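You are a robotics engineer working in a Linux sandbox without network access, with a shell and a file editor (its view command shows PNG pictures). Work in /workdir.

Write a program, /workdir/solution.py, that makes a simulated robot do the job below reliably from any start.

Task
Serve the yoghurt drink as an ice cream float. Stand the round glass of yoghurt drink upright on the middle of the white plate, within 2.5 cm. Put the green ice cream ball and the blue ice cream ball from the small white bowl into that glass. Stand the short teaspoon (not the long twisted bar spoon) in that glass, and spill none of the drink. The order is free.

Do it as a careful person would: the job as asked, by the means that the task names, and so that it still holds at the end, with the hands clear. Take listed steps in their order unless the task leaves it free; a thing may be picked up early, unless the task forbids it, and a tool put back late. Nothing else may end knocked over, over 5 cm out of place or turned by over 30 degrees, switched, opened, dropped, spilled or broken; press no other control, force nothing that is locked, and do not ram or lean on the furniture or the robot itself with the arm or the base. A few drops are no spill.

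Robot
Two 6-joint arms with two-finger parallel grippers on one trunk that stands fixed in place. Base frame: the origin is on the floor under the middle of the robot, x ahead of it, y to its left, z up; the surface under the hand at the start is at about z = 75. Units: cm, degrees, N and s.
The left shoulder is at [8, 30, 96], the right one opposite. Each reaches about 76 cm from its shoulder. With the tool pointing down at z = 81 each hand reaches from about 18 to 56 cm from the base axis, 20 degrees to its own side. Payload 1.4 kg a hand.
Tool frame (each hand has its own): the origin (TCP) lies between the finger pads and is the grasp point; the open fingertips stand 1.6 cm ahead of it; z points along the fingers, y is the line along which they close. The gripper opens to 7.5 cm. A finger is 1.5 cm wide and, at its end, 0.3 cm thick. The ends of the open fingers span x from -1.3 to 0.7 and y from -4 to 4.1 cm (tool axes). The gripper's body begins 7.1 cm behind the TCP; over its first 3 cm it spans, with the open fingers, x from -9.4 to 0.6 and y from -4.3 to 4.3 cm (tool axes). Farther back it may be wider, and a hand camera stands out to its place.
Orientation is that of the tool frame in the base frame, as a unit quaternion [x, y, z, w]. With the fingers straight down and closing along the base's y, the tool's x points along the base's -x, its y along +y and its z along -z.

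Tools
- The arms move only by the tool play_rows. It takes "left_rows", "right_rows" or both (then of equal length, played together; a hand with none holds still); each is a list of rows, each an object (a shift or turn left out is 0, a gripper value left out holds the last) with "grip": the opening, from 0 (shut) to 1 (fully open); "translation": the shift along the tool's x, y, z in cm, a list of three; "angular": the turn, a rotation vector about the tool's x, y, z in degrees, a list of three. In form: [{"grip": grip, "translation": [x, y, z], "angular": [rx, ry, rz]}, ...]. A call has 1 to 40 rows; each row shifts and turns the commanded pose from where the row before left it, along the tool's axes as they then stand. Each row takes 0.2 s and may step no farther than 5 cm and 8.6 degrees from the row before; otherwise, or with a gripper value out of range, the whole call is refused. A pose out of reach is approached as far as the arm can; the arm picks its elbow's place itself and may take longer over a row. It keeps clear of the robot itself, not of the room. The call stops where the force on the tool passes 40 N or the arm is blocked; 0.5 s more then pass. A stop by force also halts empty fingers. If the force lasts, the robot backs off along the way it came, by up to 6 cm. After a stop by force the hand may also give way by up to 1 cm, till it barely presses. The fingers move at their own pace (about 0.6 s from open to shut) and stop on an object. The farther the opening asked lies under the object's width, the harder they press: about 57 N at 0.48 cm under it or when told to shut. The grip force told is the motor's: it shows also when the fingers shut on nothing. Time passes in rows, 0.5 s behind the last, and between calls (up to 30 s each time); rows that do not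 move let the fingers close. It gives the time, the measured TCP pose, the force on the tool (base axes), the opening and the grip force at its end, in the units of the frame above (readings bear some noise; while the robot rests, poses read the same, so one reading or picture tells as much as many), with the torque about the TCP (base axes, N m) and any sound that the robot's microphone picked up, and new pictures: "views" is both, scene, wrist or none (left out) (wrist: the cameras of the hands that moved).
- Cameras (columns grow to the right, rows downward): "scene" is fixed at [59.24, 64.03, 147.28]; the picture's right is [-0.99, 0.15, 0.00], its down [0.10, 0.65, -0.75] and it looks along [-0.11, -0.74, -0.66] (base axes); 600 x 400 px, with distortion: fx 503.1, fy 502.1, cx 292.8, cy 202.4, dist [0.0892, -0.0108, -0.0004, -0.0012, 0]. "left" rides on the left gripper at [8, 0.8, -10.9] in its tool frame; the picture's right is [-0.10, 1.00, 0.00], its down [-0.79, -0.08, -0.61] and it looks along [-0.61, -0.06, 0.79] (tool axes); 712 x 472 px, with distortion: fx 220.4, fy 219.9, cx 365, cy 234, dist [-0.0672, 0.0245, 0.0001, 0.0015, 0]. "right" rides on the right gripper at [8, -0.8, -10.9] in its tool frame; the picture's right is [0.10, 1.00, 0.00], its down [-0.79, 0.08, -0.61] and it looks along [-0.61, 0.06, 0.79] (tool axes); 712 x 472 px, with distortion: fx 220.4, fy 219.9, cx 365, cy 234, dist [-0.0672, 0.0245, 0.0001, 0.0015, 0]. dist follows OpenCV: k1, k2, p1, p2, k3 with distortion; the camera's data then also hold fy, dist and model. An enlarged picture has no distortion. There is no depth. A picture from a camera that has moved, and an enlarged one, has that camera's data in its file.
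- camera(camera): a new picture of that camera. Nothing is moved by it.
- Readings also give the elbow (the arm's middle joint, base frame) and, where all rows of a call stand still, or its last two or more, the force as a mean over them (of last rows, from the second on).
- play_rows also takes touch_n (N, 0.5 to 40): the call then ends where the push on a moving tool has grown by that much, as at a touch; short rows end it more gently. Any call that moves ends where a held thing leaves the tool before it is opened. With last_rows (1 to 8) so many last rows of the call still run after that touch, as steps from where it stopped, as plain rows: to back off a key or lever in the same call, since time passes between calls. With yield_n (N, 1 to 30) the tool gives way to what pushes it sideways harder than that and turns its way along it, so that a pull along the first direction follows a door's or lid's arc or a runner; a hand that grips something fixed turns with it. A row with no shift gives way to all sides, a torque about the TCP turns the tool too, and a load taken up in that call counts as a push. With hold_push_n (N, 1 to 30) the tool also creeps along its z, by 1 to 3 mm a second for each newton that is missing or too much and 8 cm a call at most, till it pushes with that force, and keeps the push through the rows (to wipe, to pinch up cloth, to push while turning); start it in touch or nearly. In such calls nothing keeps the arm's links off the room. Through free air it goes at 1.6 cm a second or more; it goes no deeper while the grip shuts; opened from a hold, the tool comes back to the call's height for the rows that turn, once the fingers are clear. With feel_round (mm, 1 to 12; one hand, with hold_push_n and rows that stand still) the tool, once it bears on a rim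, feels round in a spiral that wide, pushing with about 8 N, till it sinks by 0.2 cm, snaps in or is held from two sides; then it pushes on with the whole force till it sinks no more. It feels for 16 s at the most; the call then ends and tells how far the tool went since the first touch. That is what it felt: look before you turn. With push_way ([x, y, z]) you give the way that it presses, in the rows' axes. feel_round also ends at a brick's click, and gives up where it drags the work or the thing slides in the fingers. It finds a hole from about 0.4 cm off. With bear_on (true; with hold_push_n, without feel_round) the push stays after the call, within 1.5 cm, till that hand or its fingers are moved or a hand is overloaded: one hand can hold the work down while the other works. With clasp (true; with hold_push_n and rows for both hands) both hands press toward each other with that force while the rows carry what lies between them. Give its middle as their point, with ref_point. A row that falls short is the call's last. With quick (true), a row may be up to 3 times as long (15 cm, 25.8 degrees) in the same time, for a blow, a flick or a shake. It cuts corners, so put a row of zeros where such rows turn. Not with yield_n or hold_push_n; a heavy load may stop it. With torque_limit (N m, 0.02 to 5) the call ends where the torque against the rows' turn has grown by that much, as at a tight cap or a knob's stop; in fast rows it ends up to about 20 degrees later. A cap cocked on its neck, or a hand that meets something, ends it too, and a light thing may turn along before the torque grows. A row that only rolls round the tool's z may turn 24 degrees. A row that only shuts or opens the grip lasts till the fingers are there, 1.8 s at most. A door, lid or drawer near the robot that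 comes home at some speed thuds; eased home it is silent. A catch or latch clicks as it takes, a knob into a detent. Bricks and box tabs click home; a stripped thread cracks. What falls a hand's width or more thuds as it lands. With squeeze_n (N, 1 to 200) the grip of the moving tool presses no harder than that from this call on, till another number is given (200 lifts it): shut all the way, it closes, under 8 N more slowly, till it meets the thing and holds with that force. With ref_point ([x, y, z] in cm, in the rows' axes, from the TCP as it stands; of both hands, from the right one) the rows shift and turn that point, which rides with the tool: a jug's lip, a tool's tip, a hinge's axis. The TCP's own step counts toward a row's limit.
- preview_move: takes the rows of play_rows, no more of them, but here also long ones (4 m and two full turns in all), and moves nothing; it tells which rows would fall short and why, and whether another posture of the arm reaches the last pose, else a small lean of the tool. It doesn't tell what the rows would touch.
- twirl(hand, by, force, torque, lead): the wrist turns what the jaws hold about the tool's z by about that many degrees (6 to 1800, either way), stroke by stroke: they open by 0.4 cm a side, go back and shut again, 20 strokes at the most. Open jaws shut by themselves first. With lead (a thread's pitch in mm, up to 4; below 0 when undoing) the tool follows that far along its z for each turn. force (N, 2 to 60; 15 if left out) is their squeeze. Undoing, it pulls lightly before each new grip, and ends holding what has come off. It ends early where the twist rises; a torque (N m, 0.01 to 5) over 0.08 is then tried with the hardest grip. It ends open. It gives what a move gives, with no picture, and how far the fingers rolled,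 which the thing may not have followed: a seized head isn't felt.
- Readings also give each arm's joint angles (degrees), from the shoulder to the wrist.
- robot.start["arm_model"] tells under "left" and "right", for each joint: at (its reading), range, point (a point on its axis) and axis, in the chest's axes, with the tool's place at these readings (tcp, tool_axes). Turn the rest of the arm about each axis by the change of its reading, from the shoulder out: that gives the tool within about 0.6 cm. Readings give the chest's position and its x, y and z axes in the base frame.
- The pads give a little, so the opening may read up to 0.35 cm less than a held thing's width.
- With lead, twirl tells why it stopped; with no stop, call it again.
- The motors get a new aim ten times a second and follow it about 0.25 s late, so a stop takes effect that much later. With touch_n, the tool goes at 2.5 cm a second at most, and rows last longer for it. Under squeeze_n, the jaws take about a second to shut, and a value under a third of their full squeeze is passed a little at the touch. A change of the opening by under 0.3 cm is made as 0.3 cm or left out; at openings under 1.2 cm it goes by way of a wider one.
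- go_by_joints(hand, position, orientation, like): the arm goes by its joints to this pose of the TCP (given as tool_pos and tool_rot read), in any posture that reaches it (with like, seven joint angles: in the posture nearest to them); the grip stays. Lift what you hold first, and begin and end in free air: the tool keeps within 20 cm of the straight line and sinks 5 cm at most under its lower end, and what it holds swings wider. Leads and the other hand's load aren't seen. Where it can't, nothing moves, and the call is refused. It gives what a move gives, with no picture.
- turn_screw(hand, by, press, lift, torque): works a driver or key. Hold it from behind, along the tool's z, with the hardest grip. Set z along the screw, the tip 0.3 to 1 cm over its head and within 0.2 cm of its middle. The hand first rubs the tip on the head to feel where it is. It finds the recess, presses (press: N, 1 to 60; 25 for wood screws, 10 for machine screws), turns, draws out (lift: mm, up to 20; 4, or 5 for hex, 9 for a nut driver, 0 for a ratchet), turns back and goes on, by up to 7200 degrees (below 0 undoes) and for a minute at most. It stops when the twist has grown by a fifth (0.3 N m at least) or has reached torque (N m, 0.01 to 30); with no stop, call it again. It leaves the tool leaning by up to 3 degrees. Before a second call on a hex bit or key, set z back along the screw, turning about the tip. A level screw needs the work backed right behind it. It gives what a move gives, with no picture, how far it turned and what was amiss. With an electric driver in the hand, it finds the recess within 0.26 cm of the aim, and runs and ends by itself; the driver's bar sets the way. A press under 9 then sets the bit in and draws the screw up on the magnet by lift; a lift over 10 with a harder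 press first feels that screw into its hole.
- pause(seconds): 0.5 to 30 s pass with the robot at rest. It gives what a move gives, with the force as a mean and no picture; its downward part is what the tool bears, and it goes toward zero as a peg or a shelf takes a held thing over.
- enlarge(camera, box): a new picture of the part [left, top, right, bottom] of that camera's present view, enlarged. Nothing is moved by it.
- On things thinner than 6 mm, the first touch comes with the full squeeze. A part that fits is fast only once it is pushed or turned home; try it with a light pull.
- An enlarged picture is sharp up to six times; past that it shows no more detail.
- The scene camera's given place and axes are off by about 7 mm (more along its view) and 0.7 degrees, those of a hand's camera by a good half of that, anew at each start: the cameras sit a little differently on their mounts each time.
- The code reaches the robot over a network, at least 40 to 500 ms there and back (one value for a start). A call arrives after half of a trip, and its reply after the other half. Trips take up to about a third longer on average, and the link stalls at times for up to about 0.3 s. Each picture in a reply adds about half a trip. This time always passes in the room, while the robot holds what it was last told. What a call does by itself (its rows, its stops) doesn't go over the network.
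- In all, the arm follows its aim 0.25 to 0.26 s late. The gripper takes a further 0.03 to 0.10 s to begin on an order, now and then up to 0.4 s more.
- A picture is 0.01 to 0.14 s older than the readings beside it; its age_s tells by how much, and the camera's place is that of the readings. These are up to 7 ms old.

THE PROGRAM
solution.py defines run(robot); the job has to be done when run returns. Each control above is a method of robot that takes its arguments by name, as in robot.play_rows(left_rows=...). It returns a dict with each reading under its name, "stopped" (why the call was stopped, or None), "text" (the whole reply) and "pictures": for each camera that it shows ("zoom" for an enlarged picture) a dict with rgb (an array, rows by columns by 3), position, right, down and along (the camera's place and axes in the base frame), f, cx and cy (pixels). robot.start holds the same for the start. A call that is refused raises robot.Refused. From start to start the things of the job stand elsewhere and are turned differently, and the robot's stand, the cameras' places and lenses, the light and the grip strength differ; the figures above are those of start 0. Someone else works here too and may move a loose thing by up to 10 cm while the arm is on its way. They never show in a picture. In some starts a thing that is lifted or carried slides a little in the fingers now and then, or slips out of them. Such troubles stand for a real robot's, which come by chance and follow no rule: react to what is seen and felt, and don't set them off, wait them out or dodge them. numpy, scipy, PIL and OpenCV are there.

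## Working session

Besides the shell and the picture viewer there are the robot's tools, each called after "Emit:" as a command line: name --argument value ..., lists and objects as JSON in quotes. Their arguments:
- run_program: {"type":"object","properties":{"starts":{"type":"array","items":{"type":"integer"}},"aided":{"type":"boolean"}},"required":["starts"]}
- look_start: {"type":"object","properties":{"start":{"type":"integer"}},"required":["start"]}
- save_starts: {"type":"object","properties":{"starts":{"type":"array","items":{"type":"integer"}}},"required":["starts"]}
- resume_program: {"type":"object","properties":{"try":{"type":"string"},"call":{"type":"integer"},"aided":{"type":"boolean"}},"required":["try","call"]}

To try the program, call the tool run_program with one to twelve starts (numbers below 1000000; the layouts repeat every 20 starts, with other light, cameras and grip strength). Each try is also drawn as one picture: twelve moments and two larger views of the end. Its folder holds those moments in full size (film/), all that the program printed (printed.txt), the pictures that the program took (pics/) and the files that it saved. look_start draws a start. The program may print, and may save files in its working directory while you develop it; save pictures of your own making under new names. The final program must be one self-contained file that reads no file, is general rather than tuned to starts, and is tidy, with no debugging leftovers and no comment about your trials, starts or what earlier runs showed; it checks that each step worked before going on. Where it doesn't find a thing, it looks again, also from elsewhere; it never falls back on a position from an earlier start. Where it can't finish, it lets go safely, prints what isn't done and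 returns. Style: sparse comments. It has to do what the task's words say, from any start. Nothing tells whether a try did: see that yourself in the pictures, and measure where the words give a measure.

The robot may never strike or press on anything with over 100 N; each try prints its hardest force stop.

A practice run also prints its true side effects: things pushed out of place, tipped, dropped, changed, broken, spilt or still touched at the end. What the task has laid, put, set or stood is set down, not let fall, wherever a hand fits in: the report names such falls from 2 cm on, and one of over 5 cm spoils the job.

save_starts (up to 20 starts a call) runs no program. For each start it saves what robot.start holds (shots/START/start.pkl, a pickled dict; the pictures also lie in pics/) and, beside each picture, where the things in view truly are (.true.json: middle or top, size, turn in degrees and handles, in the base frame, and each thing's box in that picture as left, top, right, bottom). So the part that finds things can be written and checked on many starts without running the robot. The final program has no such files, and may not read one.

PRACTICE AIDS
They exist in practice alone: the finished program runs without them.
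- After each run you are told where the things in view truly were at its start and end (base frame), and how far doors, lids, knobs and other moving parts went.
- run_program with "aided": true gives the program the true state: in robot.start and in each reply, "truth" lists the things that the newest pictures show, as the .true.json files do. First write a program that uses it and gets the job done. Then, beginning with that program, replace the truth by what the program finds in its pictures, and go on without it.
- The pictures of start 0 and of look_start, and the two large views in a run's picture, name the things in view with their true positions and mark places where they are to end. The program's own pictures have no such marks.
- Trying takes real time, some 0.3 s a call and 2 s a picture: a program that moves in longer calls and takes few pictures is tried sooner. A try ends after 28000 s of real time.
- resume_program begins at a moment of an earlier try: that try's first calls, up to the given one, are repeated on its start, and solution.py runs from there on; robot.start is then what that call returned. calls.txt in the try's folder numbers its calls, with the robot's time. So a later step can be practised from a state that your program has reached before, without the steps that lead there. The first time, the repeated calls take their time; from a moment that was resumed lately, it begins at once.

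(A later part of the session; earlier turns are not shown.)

```bash
cd /workdir && ls && ls bak && mkdir -p bak/v10 && cp src/*.py bak/v10/ && cat build.sh && wc -l src/*.py
```

```text
__pycache__
bak
build.sh
pics
runs
see_v2.py.bak
shots
solution.py
src
start0
tools
v3
v4
v5
v6b
v7
v8
v9
#!/bin/bash
# build.sh [final]
cd /workdir/src
if [ "$1" = final ]; then cat base.py find.py fit.py see.py arm.py room.py job.py | grep -v '#D$' > ../solution.py
else cat base.py find.py fit.py see.py arm.py room.py dev.py job.py > ../solution.py; fi
python3 -m py_compile ../solution.py && wc -l ../solution.py
   243 src/arm.py
    45 src/arm0.py
    96 src/arm1.py
   112 src/base.py
    81 src/dev.py
    19 src/e1.py
    29 src/e10.py
    17 src/e11.py
    28 src/e2.py
    31 src/e3.py
    40 src/e4.py
    71 src/e5.py
    52 src/e6.py
    41 src/e7.py
    38 src/e8.py
    24 src/e9.py
   185 src/find.py
    59 src/fit.py
   835 src/job.py
    88 src/room.py
   179 src/see.py
  2313 total
```

```bash
cd /workdir && cat src/job.py
```

```text
SHAPES = {'plate': plate_outline, 'bowl': bowl_outline, 'glass': glass_outline}
LIKELY = {'plate': 0.48, 'bowl': 0.42, 'glass': 0.5}
SURE = {'plate': 0.64, 'bowl': 0.52, 'glass': 0.58}
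CLEAR = {'plate': 0.62, 'bowl': 0.6, 'glass': 0.88, 'spoon': 0.6, 'green': np.inf, 'blue': np.inf}
GLASS_GRIP_H, TOP_REACH, SIDE_REACH = 7.25, 62, 80
SPOON_GRIP, SPOON_OPENING, TIP_CORNER = 3.9, 3.2, np.array([-0.6, 0, 1.6])
SPOON_DROOP, WRIST, TRIES = 4, np.array([-4.5, 0, -17]), 7
GLASS_SQUEEZE, SPOON_SQUEEZE = 35, 12


def turn_by(degrees):
    return rotvec(np.radians(degrees) * UP)


def apart(a, b):
    return np.linalg.norm(flat(a - b))


class HeldGlass:
    """The glass's foot and axis in the tool frame, and the hand's unread tilt."""

    def __init__(self, arm, look, foot):
        self.arm, self.origin = arm, foot
        self.note(look, foot)
        self.unread = look.tool.T @ arm.R

    def note(self, look, foot):
        self.foot, self.axis = look.tool.T @ (foot - look.tcp), look.tool.T @ UP

    def follow(self, look):
        tilt = np.cross(look.tool @ self.axis, UP)[:2]
        foot, tilt, score = look.measure(glass_outline, look.tcp + look.tilted(tilt).tool @ self.foot, 0.8, tilt)
        log_fit(look, 'glass', foot, tilt, score)  #D
        if score > LIKELY['glass']:
            self.note(look.tilted(tilt), foot)
            log('held', self.foot, self.axis)  #D

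    def upright(self, yaw):
        """For a heading of the hand: its orientation as read, and the way from it to the foot."""
        R = rotvec(np.cross(self.arm.R @ self.axis, UP)) @ self.arm.R
        R = turn_by(yaw - heading((R @ self.unread)[:, 2])) @ R
        return R @ self.unread, R @ self.foot


class SpoonGrasp(NamedTuple):
    """along counts from the spoon's middle toward its bowl; with sense 1 the bowl is on the camera's side."""
    arm: Arm
    along: float
    slant: float
    sense: int = 1
    bank: float = 0
    final: bool = False

    @property
    def opening(self):
        return SPOON_OPENING + 1.6 * (self.along > 3)

    def pose(self, centre, way):
        c, s = np.cos(np.radians(self.slant)), np.sin(np.radians(self.slant))
        x, z = c * self.sense * way + s * UP, s * self.sense * way - c * UP
        R = rotvec(np.radians(self.bank) * way) @ np.c_[x, np.cross(z, x), z]
        return centre + self.along * way - R @ TIP_CORNER, R

    def sights(self):
        """The heights above the grasp from which the camera shows the whole spoon."""
        spoon = np.zeros(3), np.array([1.0, 0, 0])
        p, R = self.pose(*spoon)
        return [rise for rise in (3.5, 5, 6.5, 8) if self.arm.lens.sees((spoon_points(*spoon) - p - rise * UP) @ R, 45).all()]


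class HeldSpoon:
    """The gripped point and the spoon's tip, in the tool frame."""

    def __init__(self, grasp):
        slant = np.radians(grasp.slant + SPOON_DROOP)
        self.grasp, self.arm, self.grip = grasp, grasp.arm, TIP_CORNER + [0.2, 0, -0.45]
        self.tip = self.grip + (SPOON_L / 2 - grasp.along) * np.array([grasp.sense * np.cos(slant), 0, np.sin(slant)])
        self.doubts = itertools.cycle((9, -18, 9))

    @property
    def axis(self):
        return unit(self.tip - self.grip)

    def ends(self):
        return np.array([self.tip - SPOON_L * self.axis, self.tip])

    def drooped(self, degrees):
        return self.grip + rotvec([0, -np.radians(degrees), 0]) @ (self.tip - self.grip)

    def fit(self, look, droop):
        """The score and the tip of the spoon's bowl, sought from a guess at how far it has drooped."""
        tip = self.drooped(droop)
        for reach in (0.8, 0.4):
            way = look.tool @ unit(tip - self.grip)
            scoop, _, score = look.measure(scoop_outline(way, look.tool[:, 1]), look.tcp + look.tool @ tip - 2 * way, reach, height=reach, lean=0.01)
            scoop = look.tool.T @ (scoop - look.tcp)
            tip = scoop + 2 * unit(scoop - self.grip)
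        return score - 0.02 * np.linalg.norm(tip - self.tip), tip

    def look(self):
        """Measures the spoon in a new picture, unless it is held edge on. Gives the picture with the spoon left out."""
        look = self.arm.look()
        if self.arm.width > 0.45:
            score, tip = max((self.fit(look, droop) for droop in (-9, 0, 9, 18)), key=lambda fit: fit[0])
            log('scoop', round(score, 2), tip, 'was', self.tip)  #D
            if score > 0.6:
                self.tip = tip
        tip, way = look.tcp + look.tool @ self.tip, look.tool @ self.axis
        rim = scoop_outline(1.15 * way, 1.25 * look.tool[:, 1])(None)[:, :3]
        return look.hiding(tip - 2.1 * way + rim).hiding(tip - np.outer([4, 4, 12, 12], way) + np.outer([.5, -.5, .6, -.6], look.tool[:, 1]))


class Job:
    def __init__(self, robot):
        self.robot, self.room = robot, Room()
        self.arms = [Arm(robot, 'right'), Arm(robot, 'left')]
        self.scene_error = np.zeros(3)
        self.last_seen, self.bumps, self.tried = {}, [], {name: [] for name in (*BALLS, 'spoon')}
        self.brought, self.done, self.changed = set(), set(), False
        self.sides = itertools.cycle([(37, 35), (27, -35), (7, 50), (45, -10)])

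    def take(self, arm):
        for other in self.arms:
            if other is not arm:
                other.park()
        return arm

    def travel(self, arm, p, R, load=None, grip=None, step=3.0):
        q = arm.solve(p, R)
        if q is None:
            raise Trouble('a place is out of reach')
        body, options = hand_points(arm.width), {} if grip is None else {'grip': grip, 'squeeze_n': 200}
        self.take(arm).swing(q, body if load is None else np.vstack([body, load]), step, **options)

    @contextlib.contextmanager
    def minding(self, place):
        """Notes the place if the arm meets something about there."""
        try:
            yield
        except Halted:
            self.bumps.append(place)
            raise

    def bring(self, arm):
        """Only from here on may the hand's load end up in its place."""
        self.brought.add(arm.held)
        self.changed = True

    def deliver(self, arm, action, put_back=None):
        """Tries action for as long as the hand has its load; failing that, puts the load back."""
        name = arm.held
        for attempt in [action] * 3 + [put_back or (lambda: self.put_back(arm))] * 2:
            try:
                return attempt()
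            except Trouble as trouble:
                print(f'{TITLES[name]} is not there yet: {trouble}')
                log('trouble', trouble)  #D
                if not (arm.held and arm.holds(name)):
                    arm.held, self.last_seen[name] = None, flat(arm.p) + TABLE * UP
                    return None
        with contextlib.suppress(Trouble):
            arm.lower(arm.p, TABLE, step=0.8)
        arm.release(1.5)

    def put_back(self, arm):
        p, R = arm.took
        arm.rise(22 if arm.held == 'spoon' else 13)
        self.travel(arm, p + 9 * UP, R)
        arm.reach(p + 1.5 * UP, step=0.8)
        arm.lower(p, p[2] - 0.5)
        arm.relax()
        arm.release(1.2)

    # Finding things

    def scene(self):
        return View(self.robot.camera(camera='scene')['pictures']['scene'])

    def overviews(self):
        """The counter from the fixed camera and from the hands, with the arms turned several ways."""
        for arm in self.arms:
            arm.park()
        yield self.scene()
        eye = View(self.robot.start['pictures']['scene']).p
        for arm in sorted(self.arms, key=lambda a: apart(a.base, eye)):
            for turn in (0, 35, 65):
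                self.take(arm).fold(turn)
                yield self.scene()
                yield arm.look()

    def guesses(self, name):
        """Places that may hold a thing, each with whether it clearly does. The doubtful ones come last."""
        doubtful = []
        for view in self.overviews():
            by_hand = isinstance(view, Look)
            plan = Plan(view, cell=0.3 if by_hand and name in SHAPES else 0.2)
            within = np.minimum(*(plan.distance(arm.base) for arm in self.arms)) < (SIDE_REACH if name == 'glass' else TOP_REACH)
            if name == 'spoon':
                peaks = [(score, centre[:2]) for score, centre, _ in plan.spoons(where=within)][:2]
            else:
                peaks = plan.peaks(within * (1.5 * plan.ball(name, TABLE + BALL_R + 0.4) if name in BALLS else getattr(plan, name)()), 2, 6.0)
            for value, xy in peaks:
                log('guess', name, by_hand, round(value, 2), xy, rel(name, xy))  #D
                value, place = (0.8 * value, np.r_[xy, TABLE]) if by_hand else (value, np.r_[xy, TABLE] - self.scene_error)
                if value > CLEAR[name]:
                    yield place, True
                elif value > 0.4:
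                    doubtful.append((value, place))
        places = [place for _, place in sorted(doubtful, key=lambda guess: -guess[0])]
        yield from [(place, False) for i, place in enumerate(places) if all(apart(place, better) > 6 for better in places[:i])][:5]

    def vantage(self, target, distance, height, steepest, aside, arms):
        """An arm and a pose from which its camera shows target, if need be from beyond the platform's edge."""
        arms = [arm for arm in self.arms if arm.held] or arms or self.arms
        arms = sorted(arms, key=lambda a: np.linalg.norm(target - a.base) + (12 if a.parked else 0))
        for past, pitch, arm in itertools.product((min(PLATFORM[1, 0] + 6, target[0] + 1), -np.inf), range(steepest, 60, 10), arms):
            for turn in (aside, 0, 25, -25, 50, -50, 75, -75):
                R = tool_frame(heading(target - arm.base) + turn, pitch)
                p = target - distance * R[:, 2]
                p[2] = max(p[2], TABLE + max(height, 22 if arm.held == 'spoon' else 18.5 if 'spoon' in self.brought else 0))
                sight = p + R @ arm.mount['p'] - target
                if (target[0] + sight[0] * (PLATFORM[1, 2] - target[2]) / sight[2] > past
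                        and self.room.clearance(p + hand_points(OPEN) @ R.T, ('clutter',)) > 2.5 and arm.solve(p, R) is not None):
                    return arm, p, R
        return None

    def looks(self, places, name=None, distance=17, steepest=12, aside=0, arms=None):
        """Each of the places, then of the guesses at name, with an arm and its picture.

        The hand stays higher over a doubtful place, and over one where it has met something.
        """
        for place, clear in itertools.chain(((place, True) for place in places), self.guesses(name) if name else ()):
            extra = 12 * ((not clear) + sum(apart(place, bump) < 6 for bump in self.bumps))
            found = self.vantage(place, distance + extra, 14 + extra, steepest, aside, arms)
            if found:
                arm, p, R = found
                with self.minding(place):
                    self.travel(arm, p, R, grip=None if arm.held else OPEN)
                yield place, arm, arm.look()

    def measure(self, look, name, reaches, near=None, **options):
        """Updates where a round thing is. Gives the look with its tilt mended, or None."""
        fits = []
        for reach in reaches:
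            foot, tilt, score = look.measure(SHAPES[name], self.room.at[name] if near is None else near, reach, **options)
            log_fit(look, name, foot, tilt, score)  #D
            if score > LIKELY[name] and -2.5 < foot[2] - TABLE < 3.5:
                fits.append((score, foot, tilt))
                if score > SURE[name]:
                    break
        if not fits:
            return None
        _, self.room.at[name], tilt = max(fits, key=lambda fit: fit[0])
        return look.tilted(tilt)

    def find(self, name, steepest=12, aside=0):
        """Brings a hand's camera over a round thing and measures it."""
        known = [self.room.at[name]] if name in self.room.at else []
        for place, arm, look in self.looks(known, name, 15 if name == 'bowl' else 17, steepest, aside):
            look = self.measure(look, name, (2.0, 5.0), near=flat(place) + (TABLE + 0.5) * UP)
            if look:
                return arm, look
        self.room.at.pop(name, None)
        raise Missing(f'{TITLES[name]} was not found')

    def where(self, name):
        if name not in self.room.at:
            self.find(name)
        return self.room.at[name]

    def survey(self):
        for arm in self.arms:
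            arm.park()
        for plan, name in itertools.product((Plan(View(self.robot.start['pictures']['scene'])), Plan(self.scene())), SHAPES):
            value, xy = plan.peaks(getattr(plan, name)(), 1)[0]
            log('survey', name, round(value, 2), xy, rel(name, xy))  #D
            if value > CLEAR[name]:
                self.room.at[name] = np.r_[xy, TABLE]
        seen = self.room.at.get('plate')
        self.find('plate')
        if seen is not None and apart(seen, self.room.at['plate']) < 5:
            self.scene_error = flat(seen - self.room.at['plate'])
            for name in set(self.room.at) - {'plate'}:
                self.room.at[name] = self.room.at[name] - self.scene_error

    # The glass

    def glass_grasp(self, foot):
        """The arm and the steepest side grasp that reach the glass with some way to spare."""
        for spare, pitch in [(1.6, pitch) for pitch in range(45, 66, 3)] + [(0.7, pitch) for pitch in range(63, 73, 3)] + [(-0.5, 72)]:
            for arm in sorted(self.arms, key=lambda a: np.linalg.norm(foot - a.base)):
                for turn in (0, 15, -15, 30, -30, 45, -45):
                    R = tool_frame(heading(foot - arm.base) + turn, pitch)
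                    p, ahead = foot + (GLASS_GRIP_H + 0.65 / np.sin(np.radians(pitch))) * UP, unit(flat(R[:, 2]))
                    way = np.array([p - back * R[:, 2] + hand_points(OPEN) @ R.T for back in (0, 4, 8)])
                    if self.room.clearance(way, ('glass', 'plate')).min() > 1.5 and all(
                            arm.solve(p + d, R) is not None for d in (spare * ahead, (spare - 1) * ahead + 6 * UP, 2 * UP - 12 * R[:, 2])):
                        return arm, R, p - foot
        raise Trouble('the glass is out of reach')

    def grasp_glass(self):
        foot = self.where('glass')
        arm, R, grip = self.glass_grasp(foot)
        self.travel(arm, foot + grip - 12 * R[:, 2] + 2 * UP, R, grip=OPEN)
        for back, reach, leeway in ((6.5, 2.0, 5.0), (3.0, 1.0, 2.0), (0.0, 0.7, 1.5), (0.0, 0.5, 1.5)):
            if not self.measure(arm.look(), 'glass', (reach, 5.0)):
                arm.rise(15)
                self.find('glass')
                raise Trouble('the glass was not where it had been seen')
            if apart(self.room.at['glass'], foot) > leeway:
                raise Trouble('the glass has moved')
            foot = self.room.at['glass']
            if np.linalg.norm(foot + grip - back * R[:, 2] - arm.p) > 0.3:
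                arm.reach(foot + grip - back * R[:, 2], step=1.5 if back else 0.6, within=0.5 if back else 0.2)
< truncated lines 317-554 >
...reach + 11, 0.125)
        for fine in (True, False):
            for score, centre, way in plan.spoons(self.room.ground(near), headings, plan.distance(near) < reach, fine):
                log_spoon(look, centre, heading(way), score)  #D
                if score > least:
                    self.last_seen['spoon'] = flat(centre) + TABLE * UP
                    return self.last_seen['spoon'], way
        return None

    def find_spoon(self):
        """One that has been seen before may have fallen onto the plate, behind the glass."""
        known = [self.last_seen['spoon']] if 'spoon' in self.last_seen else []
        round_glass = (self.looks([self.where('glass')], aside=aside) for aside in (50, -50) if known)
        for place, arm, look in itertools.chain(self.looks(known), *round_glass, self.looks([], 'spoon')):
            spoon = self.spot_spoon(look, place, 13, 0.48)
            if spoon:
                if known and apart(known[0], spoon[0]) > 3:
                    self.tried['spoon'].clear()
                beyond = spoon[0] + 14 * unit(flat(spoon[0] - arm.base))
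                self.room.map_clutter([look] + [found[2] for found in self.looks([beyond], None, 20, 22, arms=[arm])], *spoon)
                log_clutter(self.room)  #D
                return spoon
        raise Missing('the teaspoon was not found')

    def spoon_grasps(self):
        """Grasps by the handle's end to stand the spoon, then others all along it to lay it down better."""
        arms = sorted(self.arms, key=lambda a: a.parked)
        grasps = [SpoonGrasp(arm, -SPOON_GRIP, slant, final=True) for slant in (25, 20, 15, 10) for arm in arms]
        holds = [(along, bank) for places in ((-1, -SPOON_GRIP), (1.5, -5.5, 4.8)) for bank in (0, 11, -11, 18, -18) for along in places]
        grasps += [SpoonGrasp(arm, along, slant, sense, bank) for along, bank in holds
                   for slant in (0, -12, 12, -24, 24) for arm in arms for sense in (1, -1)]
        return [grasp for grasp in grasps if grasp.sights()]

    def spoon_pose(self, grasp, spoon):
        """The hand's pose for a grasp, with the fingertips on whatever lies under them."""
        p, R = grasp.pose(*spoon)
        ground = max(self.room.ground(p + R @ (TIP_CORNER + [0, side * grasp.opening / 2, 0])) for side in (1, -1))
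        return p + (ground - TABLE) * UP, R

    def hand_fits(self, grasp, spoon, spare):
        (p, R), hand = self.spoon_pose(grasp, spoon), hand_points(grasp.opening)
        pts, out = p + hand @ R.T, unit(flat(p - grasp.arm.base))
        upper = pts[hand[:, 2] < -2]
        return (self.room.clearance(upper, ('plate',)) > 1.2 + spare and self.room.clearance(np.vstack([upper, pts + 1.5 * UP])) > 0.6 + spare / 2
                and all(apart(p + R @ WRIST, bump) > 5 for bump in self.bumps)
                and all(grasp.arm.solve(p + d, R) is not None for d in (spare * out - UP, spare * out + 11 * UP, -spare * out)))

    def spoon_entry(self, grasp):
        """The hand's orientation with the held spoon standing in the glass."""
        arm, foot, choices = grasp.arm, self.where('glass'), []
        for lean in (13, 18, 22):
            for turn in (0, 15, -15, 30, -30, 45, -45, 60, -60):
                pitch = 90 - grasp.slant - SPOON_DROOP - lean
                R = tool_frame(heading(foot - arm.base) + turn, pitch)
                p, back = foot + 11 * UP, -unit(flat(R[:, 2]))
                gap = self.room.clearance(p + hand_points(SPOON_OPENING) @ R.T, ('glass', 'clutter'))
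                if gap > 1.8 and all(arm.solve(p + d, R) is not None for d in (-UP, 13 * UP, 13 * UP + 8 * back)):
                    choices.append((min(gap, 4) - abs(turn) / 60 - abs(pitch - 48) / 10, R))
        return max(choices, key=lambda choice: choice[0])[1] if choices else None

    def spoon_places(self, spoon):
        """Free places round the spoon, the nearest and roomiest first."""
        choices = []
        for turn, x, y in itertools.product(range(-160, 161, 20), *[range(-12, 13, 4)] * 2):
            place = spoon[0] + [x, y, 0], turn_by(turn) @ spoon[1]
            pts = spoon_points(*place) + 0.5 * UP
            if (turn or x or y) and self.room.clearance(pts) > 3:
                choices.append((abs(turn) / 15 + np.hypot(x, y) - 1.5 * min(self.room.clearance(pts, self.room.at), 8), place))
        return [place for _, place in sorted(choices, key=lambda choice: choice[0])]

    def way_is_free(self, grasp, spoon, place, spare):
        """The spoon is drawn halfway to its place before it turns."""
        start, end = (centre + grasp.along * way for centre, way in (spoon, place))
        turn = (heading(place[1]) - heading(spoon[1]) + 180) % 360 - 180
        least = min(1.5, self.room.clearance(spoon_points(*spoon) + 4 * UP) - 0.2)
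        for share, turned in ((0.25, 0), (0.5, 0), (2 / 3, 1 / 3), (5 / 6, 2 / 3)):
            way = turn_by(turned * turn) @ spoon[1]
            pose = start + share * (end - start) - grasp.along * way + 4 * UP, way
            if self.room.clearance(spoon_points(*pose)) < (1.5 if turned * turn else least) or not self.hand_fits(grasp, pose, spare):
                return False
        return True

    def spoon_plan(self, grasps, spoon, spare):
        """The first of the grasps that serves and, unless it is final, where it lays the spoon ready for one that is."""
        stands = functools.cache(lambda grasp: self.spoon_entry(grasp) is not None)
        finals = [grasp for grasp in self.spoon_grasps() if grasp.final and grasp.slant >= 20]
        places = self.spoon_places(spoon)

        @functools.cache
        def ready(k):
            centre, way = places[k]
            return any(all(self.hand_fits(g, (centre, turn_by(error) @ way), 1.5) for error in (-9, 9)) and stands(g) for g in finals)
        on_counter = max(self.room.ground(p) for p in spoon_points(*spoon)[1:11]) == TABLE
        for grasp in filter(lambda g: self.hand_fits(g, spoon, spare), grasps):
            if grasp.final and on_counter and stands(grasp):
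                return grasp, None
            for k, place in enumerate([] if grasp.final else places):
                if ready(k) and self.hand_fits(grasp, place, spare + 0.5) and self.way_is_free(grasp, spoon, place, spare):
                    return grasp, place
        return None

    def track_spoon(self, arm, spoon, reach, turn):
        seen = self.spot_spoon(arm.look(), spoon[0], reach, 0.38, heading(spoon[1]) + np.linspace(-turn, turn, 17))
        if not seen:
            raise Trouble('the teaspoon is not where it was')
        self.room.shift_clutter(seen[0] - spoon[0])
        return seen

    def opening_at(self, grasp, p, R):
        """Wide where there is room, so that the fingers hide little of the spoon."""
        return OPEN if self.room.clearance(p + hand_points(OPEN) @ R.T) > 2.5 else grasp.opening

    def hover_over_spoon(self, spoon):
        """Brings a hand over the spoon. Gives the grasp, where to lay the spoon if need be, and the spoon as seen from there."""
        def setbacks(grasp):
            return 2.5 * (not grasp.final) + sum(1 + (g == grasp) for g in self.tried['spoon'] if (g.arm, g.sense) == (grasp.arm, grasp.sense))
        for _ in range(4):
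            grasps = sorted(self.spoon_grasps(), key=setbacks)
            plan = self.spoon_plan(grasps, spoon, 0.6) or self.spoon_plan(grasps, spoon, 0.25)
            if not plan:
                break
            grasp = plan[0]
            self.tried['spoon'].append(grasp)
            p, R = self.spoon_pose(grasp, spoon)
            with self.minding(p + R @ WRIST):
                self.travel(grasp.arm, p + 10 * UP, R, grip=self.opening_at(grasp, p + 10 * UP, R))
            spoon = self.track_spoon(grasp.arm, spoon, 5.5, 20)
            log('spoon plan', grasp.arm.side, grasp[1:])  #D
            plan = self.spoon_plan([grasp], spoon, 0.1)
            if plan:
                return (*plan, spoon)
        raise Trouble('the teaspoon is out of reach')

    def pick_spoon(self, grasp, spoon):
        arm, (p, R) = grasp.arm, self.spoon_pose(grasp, spoon)
        with self.minding(p + R @ WRIST):
            p = p + grasp.sights()[0] * UP
            arm.shift(p - arm.p, R, step=1.0, grip=self.opening_at(grasp, p, R))
            spoon = self.track_spoon(arm, spoon, 1.8, 8)
            p, R = self.spoon_pose(grasp, spoon)
            arm.grip(grasp.opening, wait=2)
            arm.shift(p + 1.5 * UP - arm.p, R, step=1.0)
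        arm.lower(p, TABLE - 1.0, gently=p[2] > grasp.pose(*spoon)[0][2])
        log('spoon touch', arm.p - p)  #D
        if arm.p[2] > p[2] + 3.0:
            raise Trouble('the fingers did not get down to the teaspoon')
        arm.seize('spoon', SPOON_SQUEEZE)
        arm.ease()
        return HeldSpoon(grasp)

    def lift_spoon(self, held, height):
        """Draws it out from under the robot's platform first."""
        arm = held.arm
        under = PLATFORM[1, 0] + 2.5 - (arm.p + held.ends() @ arm.R.T)[:, 0].min()
        if under > 0 and arm.p[2] < PLATFORM[1, 2]:
            arm.took = arm.took[0] + [under, 0, 0], arm.took[1]
            arm.shift([under, 0, 2.0], step=0.8)
        arm.rise(height)

    def lay_spoon(self, held, place):
        arm, (p, R) = held.arm, held.grasp.pose(*place)
        self.lift_spoon(held, 6.0)
        arm.shift(flat(p - arm.p) / 2)
        arm.shift(p + 4 * UP - arm.p, R, turn=5.0)
        arm.shift(-2 * UP, step=1.0)
        arm.lower(p, p[2] - 2.0)
        arm.relax()
        arm.release(held.grasp.opening - arm.width)
        self.last_seen['spoon'] = place[0]
        arm.rise()

    def stand_spoon(self, held):
        arm, entry = held.arm, self.spoon_entry(held.grasp)
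        self.lift_spoon(held, 14 if arm.R[2, 2] < -0.85 else 24)
        if entry is None:
            raise Trouble('the glass is out of reach')
        back = -unit(flat(entry[:, 2]))
        self.bring(arm)
        self.travel(arm, self.room.at['glass'] + 11.5 * UP + 8 * back - entry @ held.tip, entry, load=held.ends(), step=2.0)
        for behind, reach, leeway in ((4.0, 2.0, 4.0), (0.2, 1.0, 1.5)):
            look = self.face_glass(arm, held.look(), reach, leeway)
            log_truth('spoon')  #D
            goal = self.room.at['glass'] + behind * back - look.tool @ held.tip
            arm.reach(goal + 11.0 * UP, step=1.0, within=0.3)
        if arm.lower(goal, goal[2] + 7.2, step=0.7):
            held.tip = held.drooped(next(held.doubts))
            raise Trouble('it met the rim')
        look = self.face_glass(arm, held.look(), 0.7, 1.5)
        log_truth('spoon')  #D
        goal = self.room.at['glass'] + 0.9 * back - look.tool @ held.tip
        if apart(goal, arm.p) > 2.8:
            raise Trouble('it is not in the mouth of the glass')
        arm.shift(goal + 2.6 * UP - arm.p, step=0.5)
        arm.lower(goal, goal[2] + 0.4, step=0.45, gently=True)
        log('spoon in', arm.p - goal)  #D
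        if arm.p[2] > goal[2] + 3.0:
            raise Trouble('it did not reach the bottom')
        arm.look()  #D
        log_truth('spoon')  #D
        arm.release(2.3)
        arm.shift(2.5 * back + 3.5 * UP, step=0.7)
        arm.shift(2 * back + (TABLE + 19 - arm.p[2]) * UP)

    def add_spoon(self):
        for _ in range(2):
            grasp, place, spoon = self.hover_over_spoon(self.find_spoon())
            log('place', place)  #D
            held = self.pick_spoon(grasp, spoon)
            self.tried['spoon'].clear()
            if place is None:
                return self.deliver(held.arm, lambda: self.stand_spoon(held))
            self.deliver(held.arm, lambda: self.lay_spoon(held, place))

    # The whole job

    def inspect(self):
        """Looks at the glass, from up to three sides, and notes what is where it belongs."""
        offsets = []
        self.done.discard('glass')
        for steepest, aside in ((17, 0), next(self.sides), next(self.sides)):
            arm, look = self.find('glass', steepest, aside)
            foot = self.room.at['glass']
            log('afloat', [round(look.afloat(colour, foot), 2) for colour in BALLS], sorted(self.brought))  #D
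            self.done |= {colour for colour in BALLS if colour in self.brought and look.afloat(colour, foot) > 0.3}
            if 'spoon' in self.brought - self.done:
                near = arm.close_up(look, foot + np.vstack([circle(2, 4.5, 12), circle(14, 5, 12)])[:, :3])
                keep(near, name='near', foot=foot, tilt=(0, 0), score=1, px=near.project(foot + glass_points()))  #D
                log('handle', round(near.handle(foot), 2))  #D
                if near.handle(foot) > 0.08:
                    self.done.add('spoon')
            if self.measure(look.hiding(foot + glass_points()), 'plate', (1.5, 4.0), near=foot - PLATE_FLOOR * UP, height=0.4, lean=1.0):
                offsets.append(apart(foot, self.room.at['plate']))
                log('off the middle', foot - self.room.at['plate'])  #D
            if offsets and np.mean(offsets) < (1.5 if len(offsets) == 1 else 1.9):
                self.done.add('glass')
            if self.done >= self.brought:
                break
        if not offsets:
            self.room.at.pop('plate', None)

    def attempt(self, step, *args):
        """Gives the number of tries that it counts for."""
        cost = 1
        try:
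            step(*args)
        except Trouble as trouble:
            print(f'trying again: {trouble}')
            log('trouble', trouble)  #D
            if isinstance(trouble, Missing):
                cost, self.changed = 3, bool(self.brought)
        for arm in self.arms:
            try:
                arm.rise()
            except Trouble as trouble:
                print(trouble)
        return cost

    def serve(self):
        """Gives the things that did not get to their places."""
        steps = {'glass': (self.place_glass,), 'green': (self.add_ball, 'green'), 'blue': (self.add_ball, 'blue'), 'spoon': (self.add_spoon,)}
        tries = dict.fromkeys(steps, 0)
        self.attempt(self.survey)
        while True:
            left = [name for name in steps if name not in self.done and tries[name] < TRIES and (name == 'glass' or 'glass' in self.room.at)]
            if not left:
                return [name for name in steps if name not in self.done]
            name = min(set(left) & set(BALLS), key=lambda colour: (tries[colour], BALLS.index(colour))) if left[0] in BALLS else left[0]
            tries[name] += self.attempt(*steps[name])
            if self.changed:
                self.attempt(self.inspect)
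                self.changed = False


def run(robot):
    robot = Spy(robot)  #D
    job = Job(robot)
    left = job.serve()
    for arm in job.arms:
        job.attempt(arm.park)
    for name in left:
        print(f'not done: {TITLES[name]} is not seen', 'on the middle of the plate' if name == 'glass' else 'in the glass')
    robot.done()  #D
```

```bash
cd /workdir && sed -n 315,556p src/job.py
```

```text
            if np.linalg.norm(foot + grip - back * R[:, 2] - arm.p) > 0.3:
                arm.reach(foot + grip - back * R[:, 2], step=1.5 if back else 0.6, within=0.5 if back else 0.2)
        arm.seize('glass', GLASS_SQUEEZE)
        self.bring(arm)
        look = self.measure(arm.look(), 'glass', (0.5, 1.5))
        if not look:
            self.release_glass(arm)
            raise Trouble('the glass does not show in the hand')
        return HeldGlass(arm, look, self.room.at.pop('glass'))

    def release_glass(self, arm):
        arm.release(OPEN)
        arm.shift(2.5 * UP - 1.0 * unit(flat(arm.R[:, 2])), step=0.6)
        arm.shift(5 * UP - 3.0 * unit(flat(arm.R[:, 2])))

    def glass_route(self, glass, spot):
        """The heading and the height with which the held glass gets to spot most freely."""
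        arm, choices = glass.arm, []
        now = heading(arm.R[:, 2])
        level, hang = glass.upright(now)
        body = np.vstack([hand_points(arm.width) @ level.T, hang + glass_points()])
        for turn in heading(spot - arm.base) - now + np.array([0, -10, 10, -20, 20, -30, 30, -45, 45, -60, 60]):
            end = spot - turn_by(turn) @ hang
            if all(arm.solve(end + rise * UP, turn_by(turn) @ level) is not None for rise in (0, 3)):
                gap = self.room.clearance(end + body @ turn_by(turn).T, ('plate',))
                choices.append((min(gap, 3.5) - 0.02 * len(choices), turn, end))
        if not choices:
            raise Trouble('its place is out of reach')
        gap, turn, end = max(choices, key=lambda choice: choice[0])
        lowest = max(spot[2], glass.origin[2] + PLATE_FLOOR * (apart(arm.p, end) > 12)) - hang[2] + 2.6
        for height in lowest + np.arange(0, 10, 0.8):
            way = [flat(arm.p + s * (end - arm.p)) + height * UP + body @ turn_by(s * turn).T for s in np.linspace(0, 1, 25)]
            if self.room.clearance(np.array(way), ('plate',)).min() > min(1.5, gap):
                break
        return now + turn, height

    def step_glass(self, glass, by, yaw, step):
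        """Moves the laden hand by what the readings call for, since its sag changes on the way."""
        arm = glass.arm
        arm.shift(by, glass.upright(yaw)[0] @ arm.R.T @ arm.aim_R, step=step, turn=2.0)

    def carry_glass(self, glass, to_plate):
        arm = glass.arm
        for _ in range(16):
            look = arm.look()
            glass.follow(look)
            spot = self.room.at['plate'] + PLATE_FLOOR * UP if to_plate else glass.origin
            foot = arm.p + arm.R @ glass.unread.T @ glass.foot
            if to_plate and apart(foot, spot) < 3.5:
                tilt = arm.R @ logrot(glass.unread.T)
                look = look.hiding(arm.p + arm.R @ glass.foot + glass_points() @ rotvec(np.cross(UP, arm.R @ glass.axis)).T)
                look = self.measure(look, 'plate', (1.5, 5.0), tilt=tilt[:2], lean=3.0)
                if not look:
                    self.place_from_scene('plate')
                    continue
                if np.linalg.norm(logrot(look.tool @ glass.unread @ arm.R.T)) > np.radians(4):
                    glass.unread = look.tool.T @ arm.R
                spot = self.room.at['plate'] + PLATE_FLOOR * UP
            yaw, height = self.glass_route(glass, spot)
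            goal = spot - glass.upright(yaw)[1]
            if apart(goal, arm.p) < 1.3 and abs(yaw - heading(arm.R[:, 2])) < 12:
                return self.set_glass_down(glass, spot)
            now, here = heading(arm.R[:, 2]), arm.p - 0.5 * unit(flat(arm.R[:, 2]))
            for _ in range(7):
                if arm.p[2] < height - 0.5:
                    self.step_glass(glass, (flat(here) + height * UP - arm.p).clip(-1, [1, 1, 2.5]), now, 0.5)
            share = 1 / np.ceil(apart(goal, arm.p) / 10)
            self.step_glass(glass, share * flat(goal - arm.p) + (height - arm.p[2]) * UP, now + share * (yaw - now), 1.2)
        raise Trouble('it did not come to its place')

    def place_from_scene(self, name):
        plan = Plan(self.scene())
        value, xy = plan.peaks(getattr(plan, name)(), 1)[0]
        spot = np.r_[xy, self.room.at[name][2]] - self.scene_error
        if value < CLEAR[name] or apart(spot, self.room.at[name]) < 2:
            raise Trouble(f'{TITLES[name]} does not show')
        self.room.at[name] = spot

    def set_glass_down(self, glass, spot):
        """Aims short by the arm's sideways sag, which springs back as the glass is set down."""
        arm, yaw = glass.arm, heading(glass.arm.R[:, 2])
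        goal = spot - glass.upright(yaw)[1] + 0.8 * flat(arm.p - arm.aim).clip(-1, 1)
        self.step_glass(glass, flat(goal - arm.p), yaw, 0.5)
        touched = arm.lower(goal, goal[2] - 1.5)
        log('set down', touched, arm.p - goal)  #D
        if not touched or arm.p[2] > goal[2] + 1.5:
            raise Trouble('it did not come to stand')
        self.room.at['glass'] = spot
        self.release_glass(arm)

    def place_glass(self):
        self.where('plate')
        glass = self.grasp_glass()
        self.deliver(glass.arm, lambda: self.carry_glass(glass, True), lambda: self.carry_glass(glass, False))
        if 'glass' not in self.room.at:
            self.room.at['glass'] = self.last_seen.get('glass', glass.origin)
            glass.arm.release(OPEN)

    def face_glass(self, arm, look, reach, leeway):
        """Measures the glass from a hand that brings something."""
        foot = self.room.at['glass']
        look = self.measure(look, 'glass', (reach, 5.0))
        if not look:
            arm.rise(24 if arm.held == 'spoon' else 15)
            self.find('glass')
        if not look or apart(self.room.at['glass'], foot) > leeway:
            raise Trouble('the glass has moved')
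        return look

    # The balls

    def spot_ball(self, look, colour, near, reach, height=0.1, least=0.4):
        """Measures a ball near a place, if it shows; height tells how well its level is known."""
        plan = Plan.around(look, near, reach + 5, 0.1 if reach < 8 else 0.15)
        score = plan.ball(colour, near[2]) * (plan.distance(near) < reach)
        if 'glass' in self.room.at:
            score *= plan.distance(look.on_plane(look.project(self.room.at['glass'] + DRINK_H * UP), near[2])) > DRINK_R
        value, xy = plan.peaks(score, 1)[0]
        centre, _, score = look.measure(ball_outline(colour), np.r_[xy, near[2]], 0.2 + height, height=height, lean=0.01)
        log_fit(look, colour, centre, (0, 0), score, value)  #D
        if value > 0.15 and score > least:
            self.room.at[colour] = centre
            return True
        return False

    def spot_balls_in_bowl(self, look, least=0.4):
        for colour in BALLS:
            if colour not in self.done:
                self.spot_ball(look, colour, self.room.at['bowl'] + (BOWL_FLOOR + BALL_R) * UP, 4.0, least=least)

    def find_ball(self, colour):
        """Tells whether it lies in the bowl."""
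        def elsewhere(places, name=None):
            for place, _, look in self.looks(places, name):
                if self.spot_ball(look, colour, flat(place) + (TABLE + BALL_R + 0.8) * UP, 16, height=0.8):
                    self.last_seen[colour] = flat(self.room.at[colour]) + TABLE * UP
                    return apart(self.room.at[colour], self.room.at.get('bowl', 0)) > BOWL_R
            return False
        for name in BALLS:
            self.room.at.pop(name, None)
        if colour in self.last_seen and elsewhere([self.last_seen.pop(colour)]):
            return False
        self.room.at.pop(colour, None)
        for steepest, aside in ((12, 0), (2, 40), (22, -40)):
            self.spot_balls_in_bowl(self.find('bowl', steepest, aside)[1])
            if colour in self.room.at:
                return True
        if elsewhere([self.room.at[name] for name in ('glass', 'bowl') if name in self.room.at], colour):
            return False
        raise Missing(f'{TITLES[colour]} was not found')

    def ball_grasp(self, colour):
        """The arm and the orientation whose fingers get round the ball most freely, unlike those that failed."""
        ball = self.room.at[colour]
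        frames = np.array([(turn, pitch, roll) for pitch in range(0, 46, 5) for turn in (range(-180, 180, 15) if pitch else [0])
                           for roll in range(-180, 180, 10) if np.sin(np.radians(pitch)) * abs(np.sin(np.radians(roll))) < 0.25])
        turn, pitch, roll = frames.T
        awkward = np.abs((turn - roll + 180) % 360 - 180) / 600 + pitch * (1 - np.cos(np.radians(turn))) / 150 + (pitch - 15).clip(0) / 50
        wide, caged = (hand_points(width) - BALL_IN_HAND for width in (BALL_OPENING, BALL_CAGE))
        choices = []
        for arm in self.arms:
            Rs = np.array([tool_frame(heading(ball - arm.base) + frame[0], *frame[1:]) for frame in frames])
            above, there = ball + 0.6 * UP + wide @ Rs.transpose(0, 2, 1), ball + caged @ Rs.transpose(0, 2, 1)
            near = np.minimum(*(self.room.clearance(pts, (colour, 'clutter')) for pts in (above, there + 0.15 * UP)))
            far = self.room.clearance(there[:, caged[:, 2] < -5], set(self.room.at) - {'glass'} | {'clutter'})
            value = 1.5 * np.minimum(near, 0.5) + 0.5 * np.minimum(far - 2.5, 0) - 2 * np.abs(Rs[:, 2, 1]) - awkward - 0.3 * arm.parked
            for R in self.tried[colour]:
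                value -= 0.7 * (np.einsum('nij,ij->n', Rs, R) > 1 + 2 * np.cos(np.radians(25)))
            choices += [(value[k], arm, Rs[k]) for k in np.flatnonzero((near > -1.0) & (far > 0.5))]
        for value, arm, R in sorted(choices, key=lambda choice: -choice[0]):
            if all(arm.solve(ball - R @ BALL_IN_HAND + rise * UP + 0.7 * R[:, 2], R) is not None for rise in (0, 11)):
                log('ball grasp', arm.side, round(value, 2), 'z', R[:, 2], 'x', R[:, 0], 'tilt', round(R[2, 1], 2))  #D
                return arm, R
        raise Trouble(f'{TITLES[colour]} is out of reach')

    def track_ball(self, arm, colour, in_bowl, reach, leeway, least):
        """The hand's place for gripping the ball. One that shows less clearly than least is placed by the bowl."""
        ball, bowl, look = self.room.at[colour], self.room.at.get('bowl'), arm.look()
        if in_bowl:
            look = self.measure(look, 'bowl', (reach, 5.0), height=0.4 * reach)
            if look:
                for name in set(BALLS) & set(self.room.at):
                    self.room.at[name] = self.room.at[name] + self.room.at['bowl'] - bowl
                self.spot_balls_in_bowl(look, least)
        elif not self.spot_ball(look, colour, ball, leeway, height=0.6):
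            look = None
        if not look or apart(self.room.at[colour], ball) > leeway:
            raise Trouble(f'{TITLES[colour]} is not where it was')
        return self.room.at[colour] - look.tool @ BALL_IN_HAND

    def pick_ball(self, colour):
        in_bowl = self.find_ball(colour)
        arm, R = self.ball_grasp(colour)
        self.travel(arm, self.room.at[colour] - R @ BALL_IN_HAND + 10 * UP, R, grip=BALL_OPENING)
        self.tried[colour].append(R)
        arm.shift(self.track_ball(arm, colour, in_bowl, 1.5, 4.0, 0.4) + 3.2 * UP - arm.p, step=1.2)
        goal = self.track_ball(arm, colour, in_bowl, 0.8, 1.5, 0.58)
        arm.shift(goal + 1.6 * UP - arm.p, step=0.5)
        arm.lower(goal, goal[2] + 0.85, step=0.3)
        log('at ball', arm.p - goal)  #D
        if arm.p[2] > goal[2] + 1.3 or apart(arm.p, goal) > 0.8:
            raise Trouble(f'the fingers did not get round {TITLES[colour]}')
        arm.grip(BALL_CAGE, wait=1)
        if arm.lower(arm.p, goal[2] + (0.2 if in_bowl else -1.0), step=0.25):
            arm.shift(0.6 * (arm.p[2] - arm.aim[2]) * UP)
        log('at ball', arm.p - goal)  #D
        arm.pinch(colour)
        del self.room.at[colour]
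        return arm

    def drop_ball(self, arm):
        arm.rise()
        top = self.where('glass') + 9.2 * UP
        for pitch in (17, 24, 31, 38, 45):
            R = tool_frame(heading(top - arm.base), pitch)
            spot = unit(flat(R[:, 2])) * (pitch - 15) * 0.035 - R @ BALL_IN_HAND
            if all(arm.solve(top + spot + R[:, 2] * 2 + rise * UP, R) is not None for rise in (0, 7)):
                break
        self.bring(arm)
        self.travel(arm, top + spot + (8 if 'spoon' in self.brought else 5) * UP, R, step=1.5)
        for rise, reach, leeway in ((1.8, 2.0, 4.0), (-1.7, 0.7, 1.5)):
            self.face_glass(arm, arm.look(), reach, leeway)
            log_truth(arm.held)  #D
            arm.reach(self.room.at['glass'] + spot + (9.2 + rise) * UP, step=0.7, within=0.3)
        self.face_glass(arm, arm.look(), 0.5, 1.5)
        log_truth(arm.held)  #D
        miss = arm.p - self.room.at['glass'] - spot
        if apart(miss, 0) > 1.3 or miss[2] > 9.2:
            raise Trouble('it did not get into the mouth of the glass')
        arm.release(0.8)
        arm.shift(7 * UP, step=0.8)

    def add_ball(self, colour):
        arm = self.pick_ball(colour)
        self.deliver(arm, lambda: self.drop_ball(arm))

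    # The spoon

    def spot_spoon(self, look, near, reach, least, headings=range(0, 360, 6)):
        plan = Plan.around(look, near, reach + 11, 0.125)
        for fine in (True, False):
            for score, centre, way in plan.spoons(self.room.ground(near), headings, plan.distance(near) < reach, fine):
```

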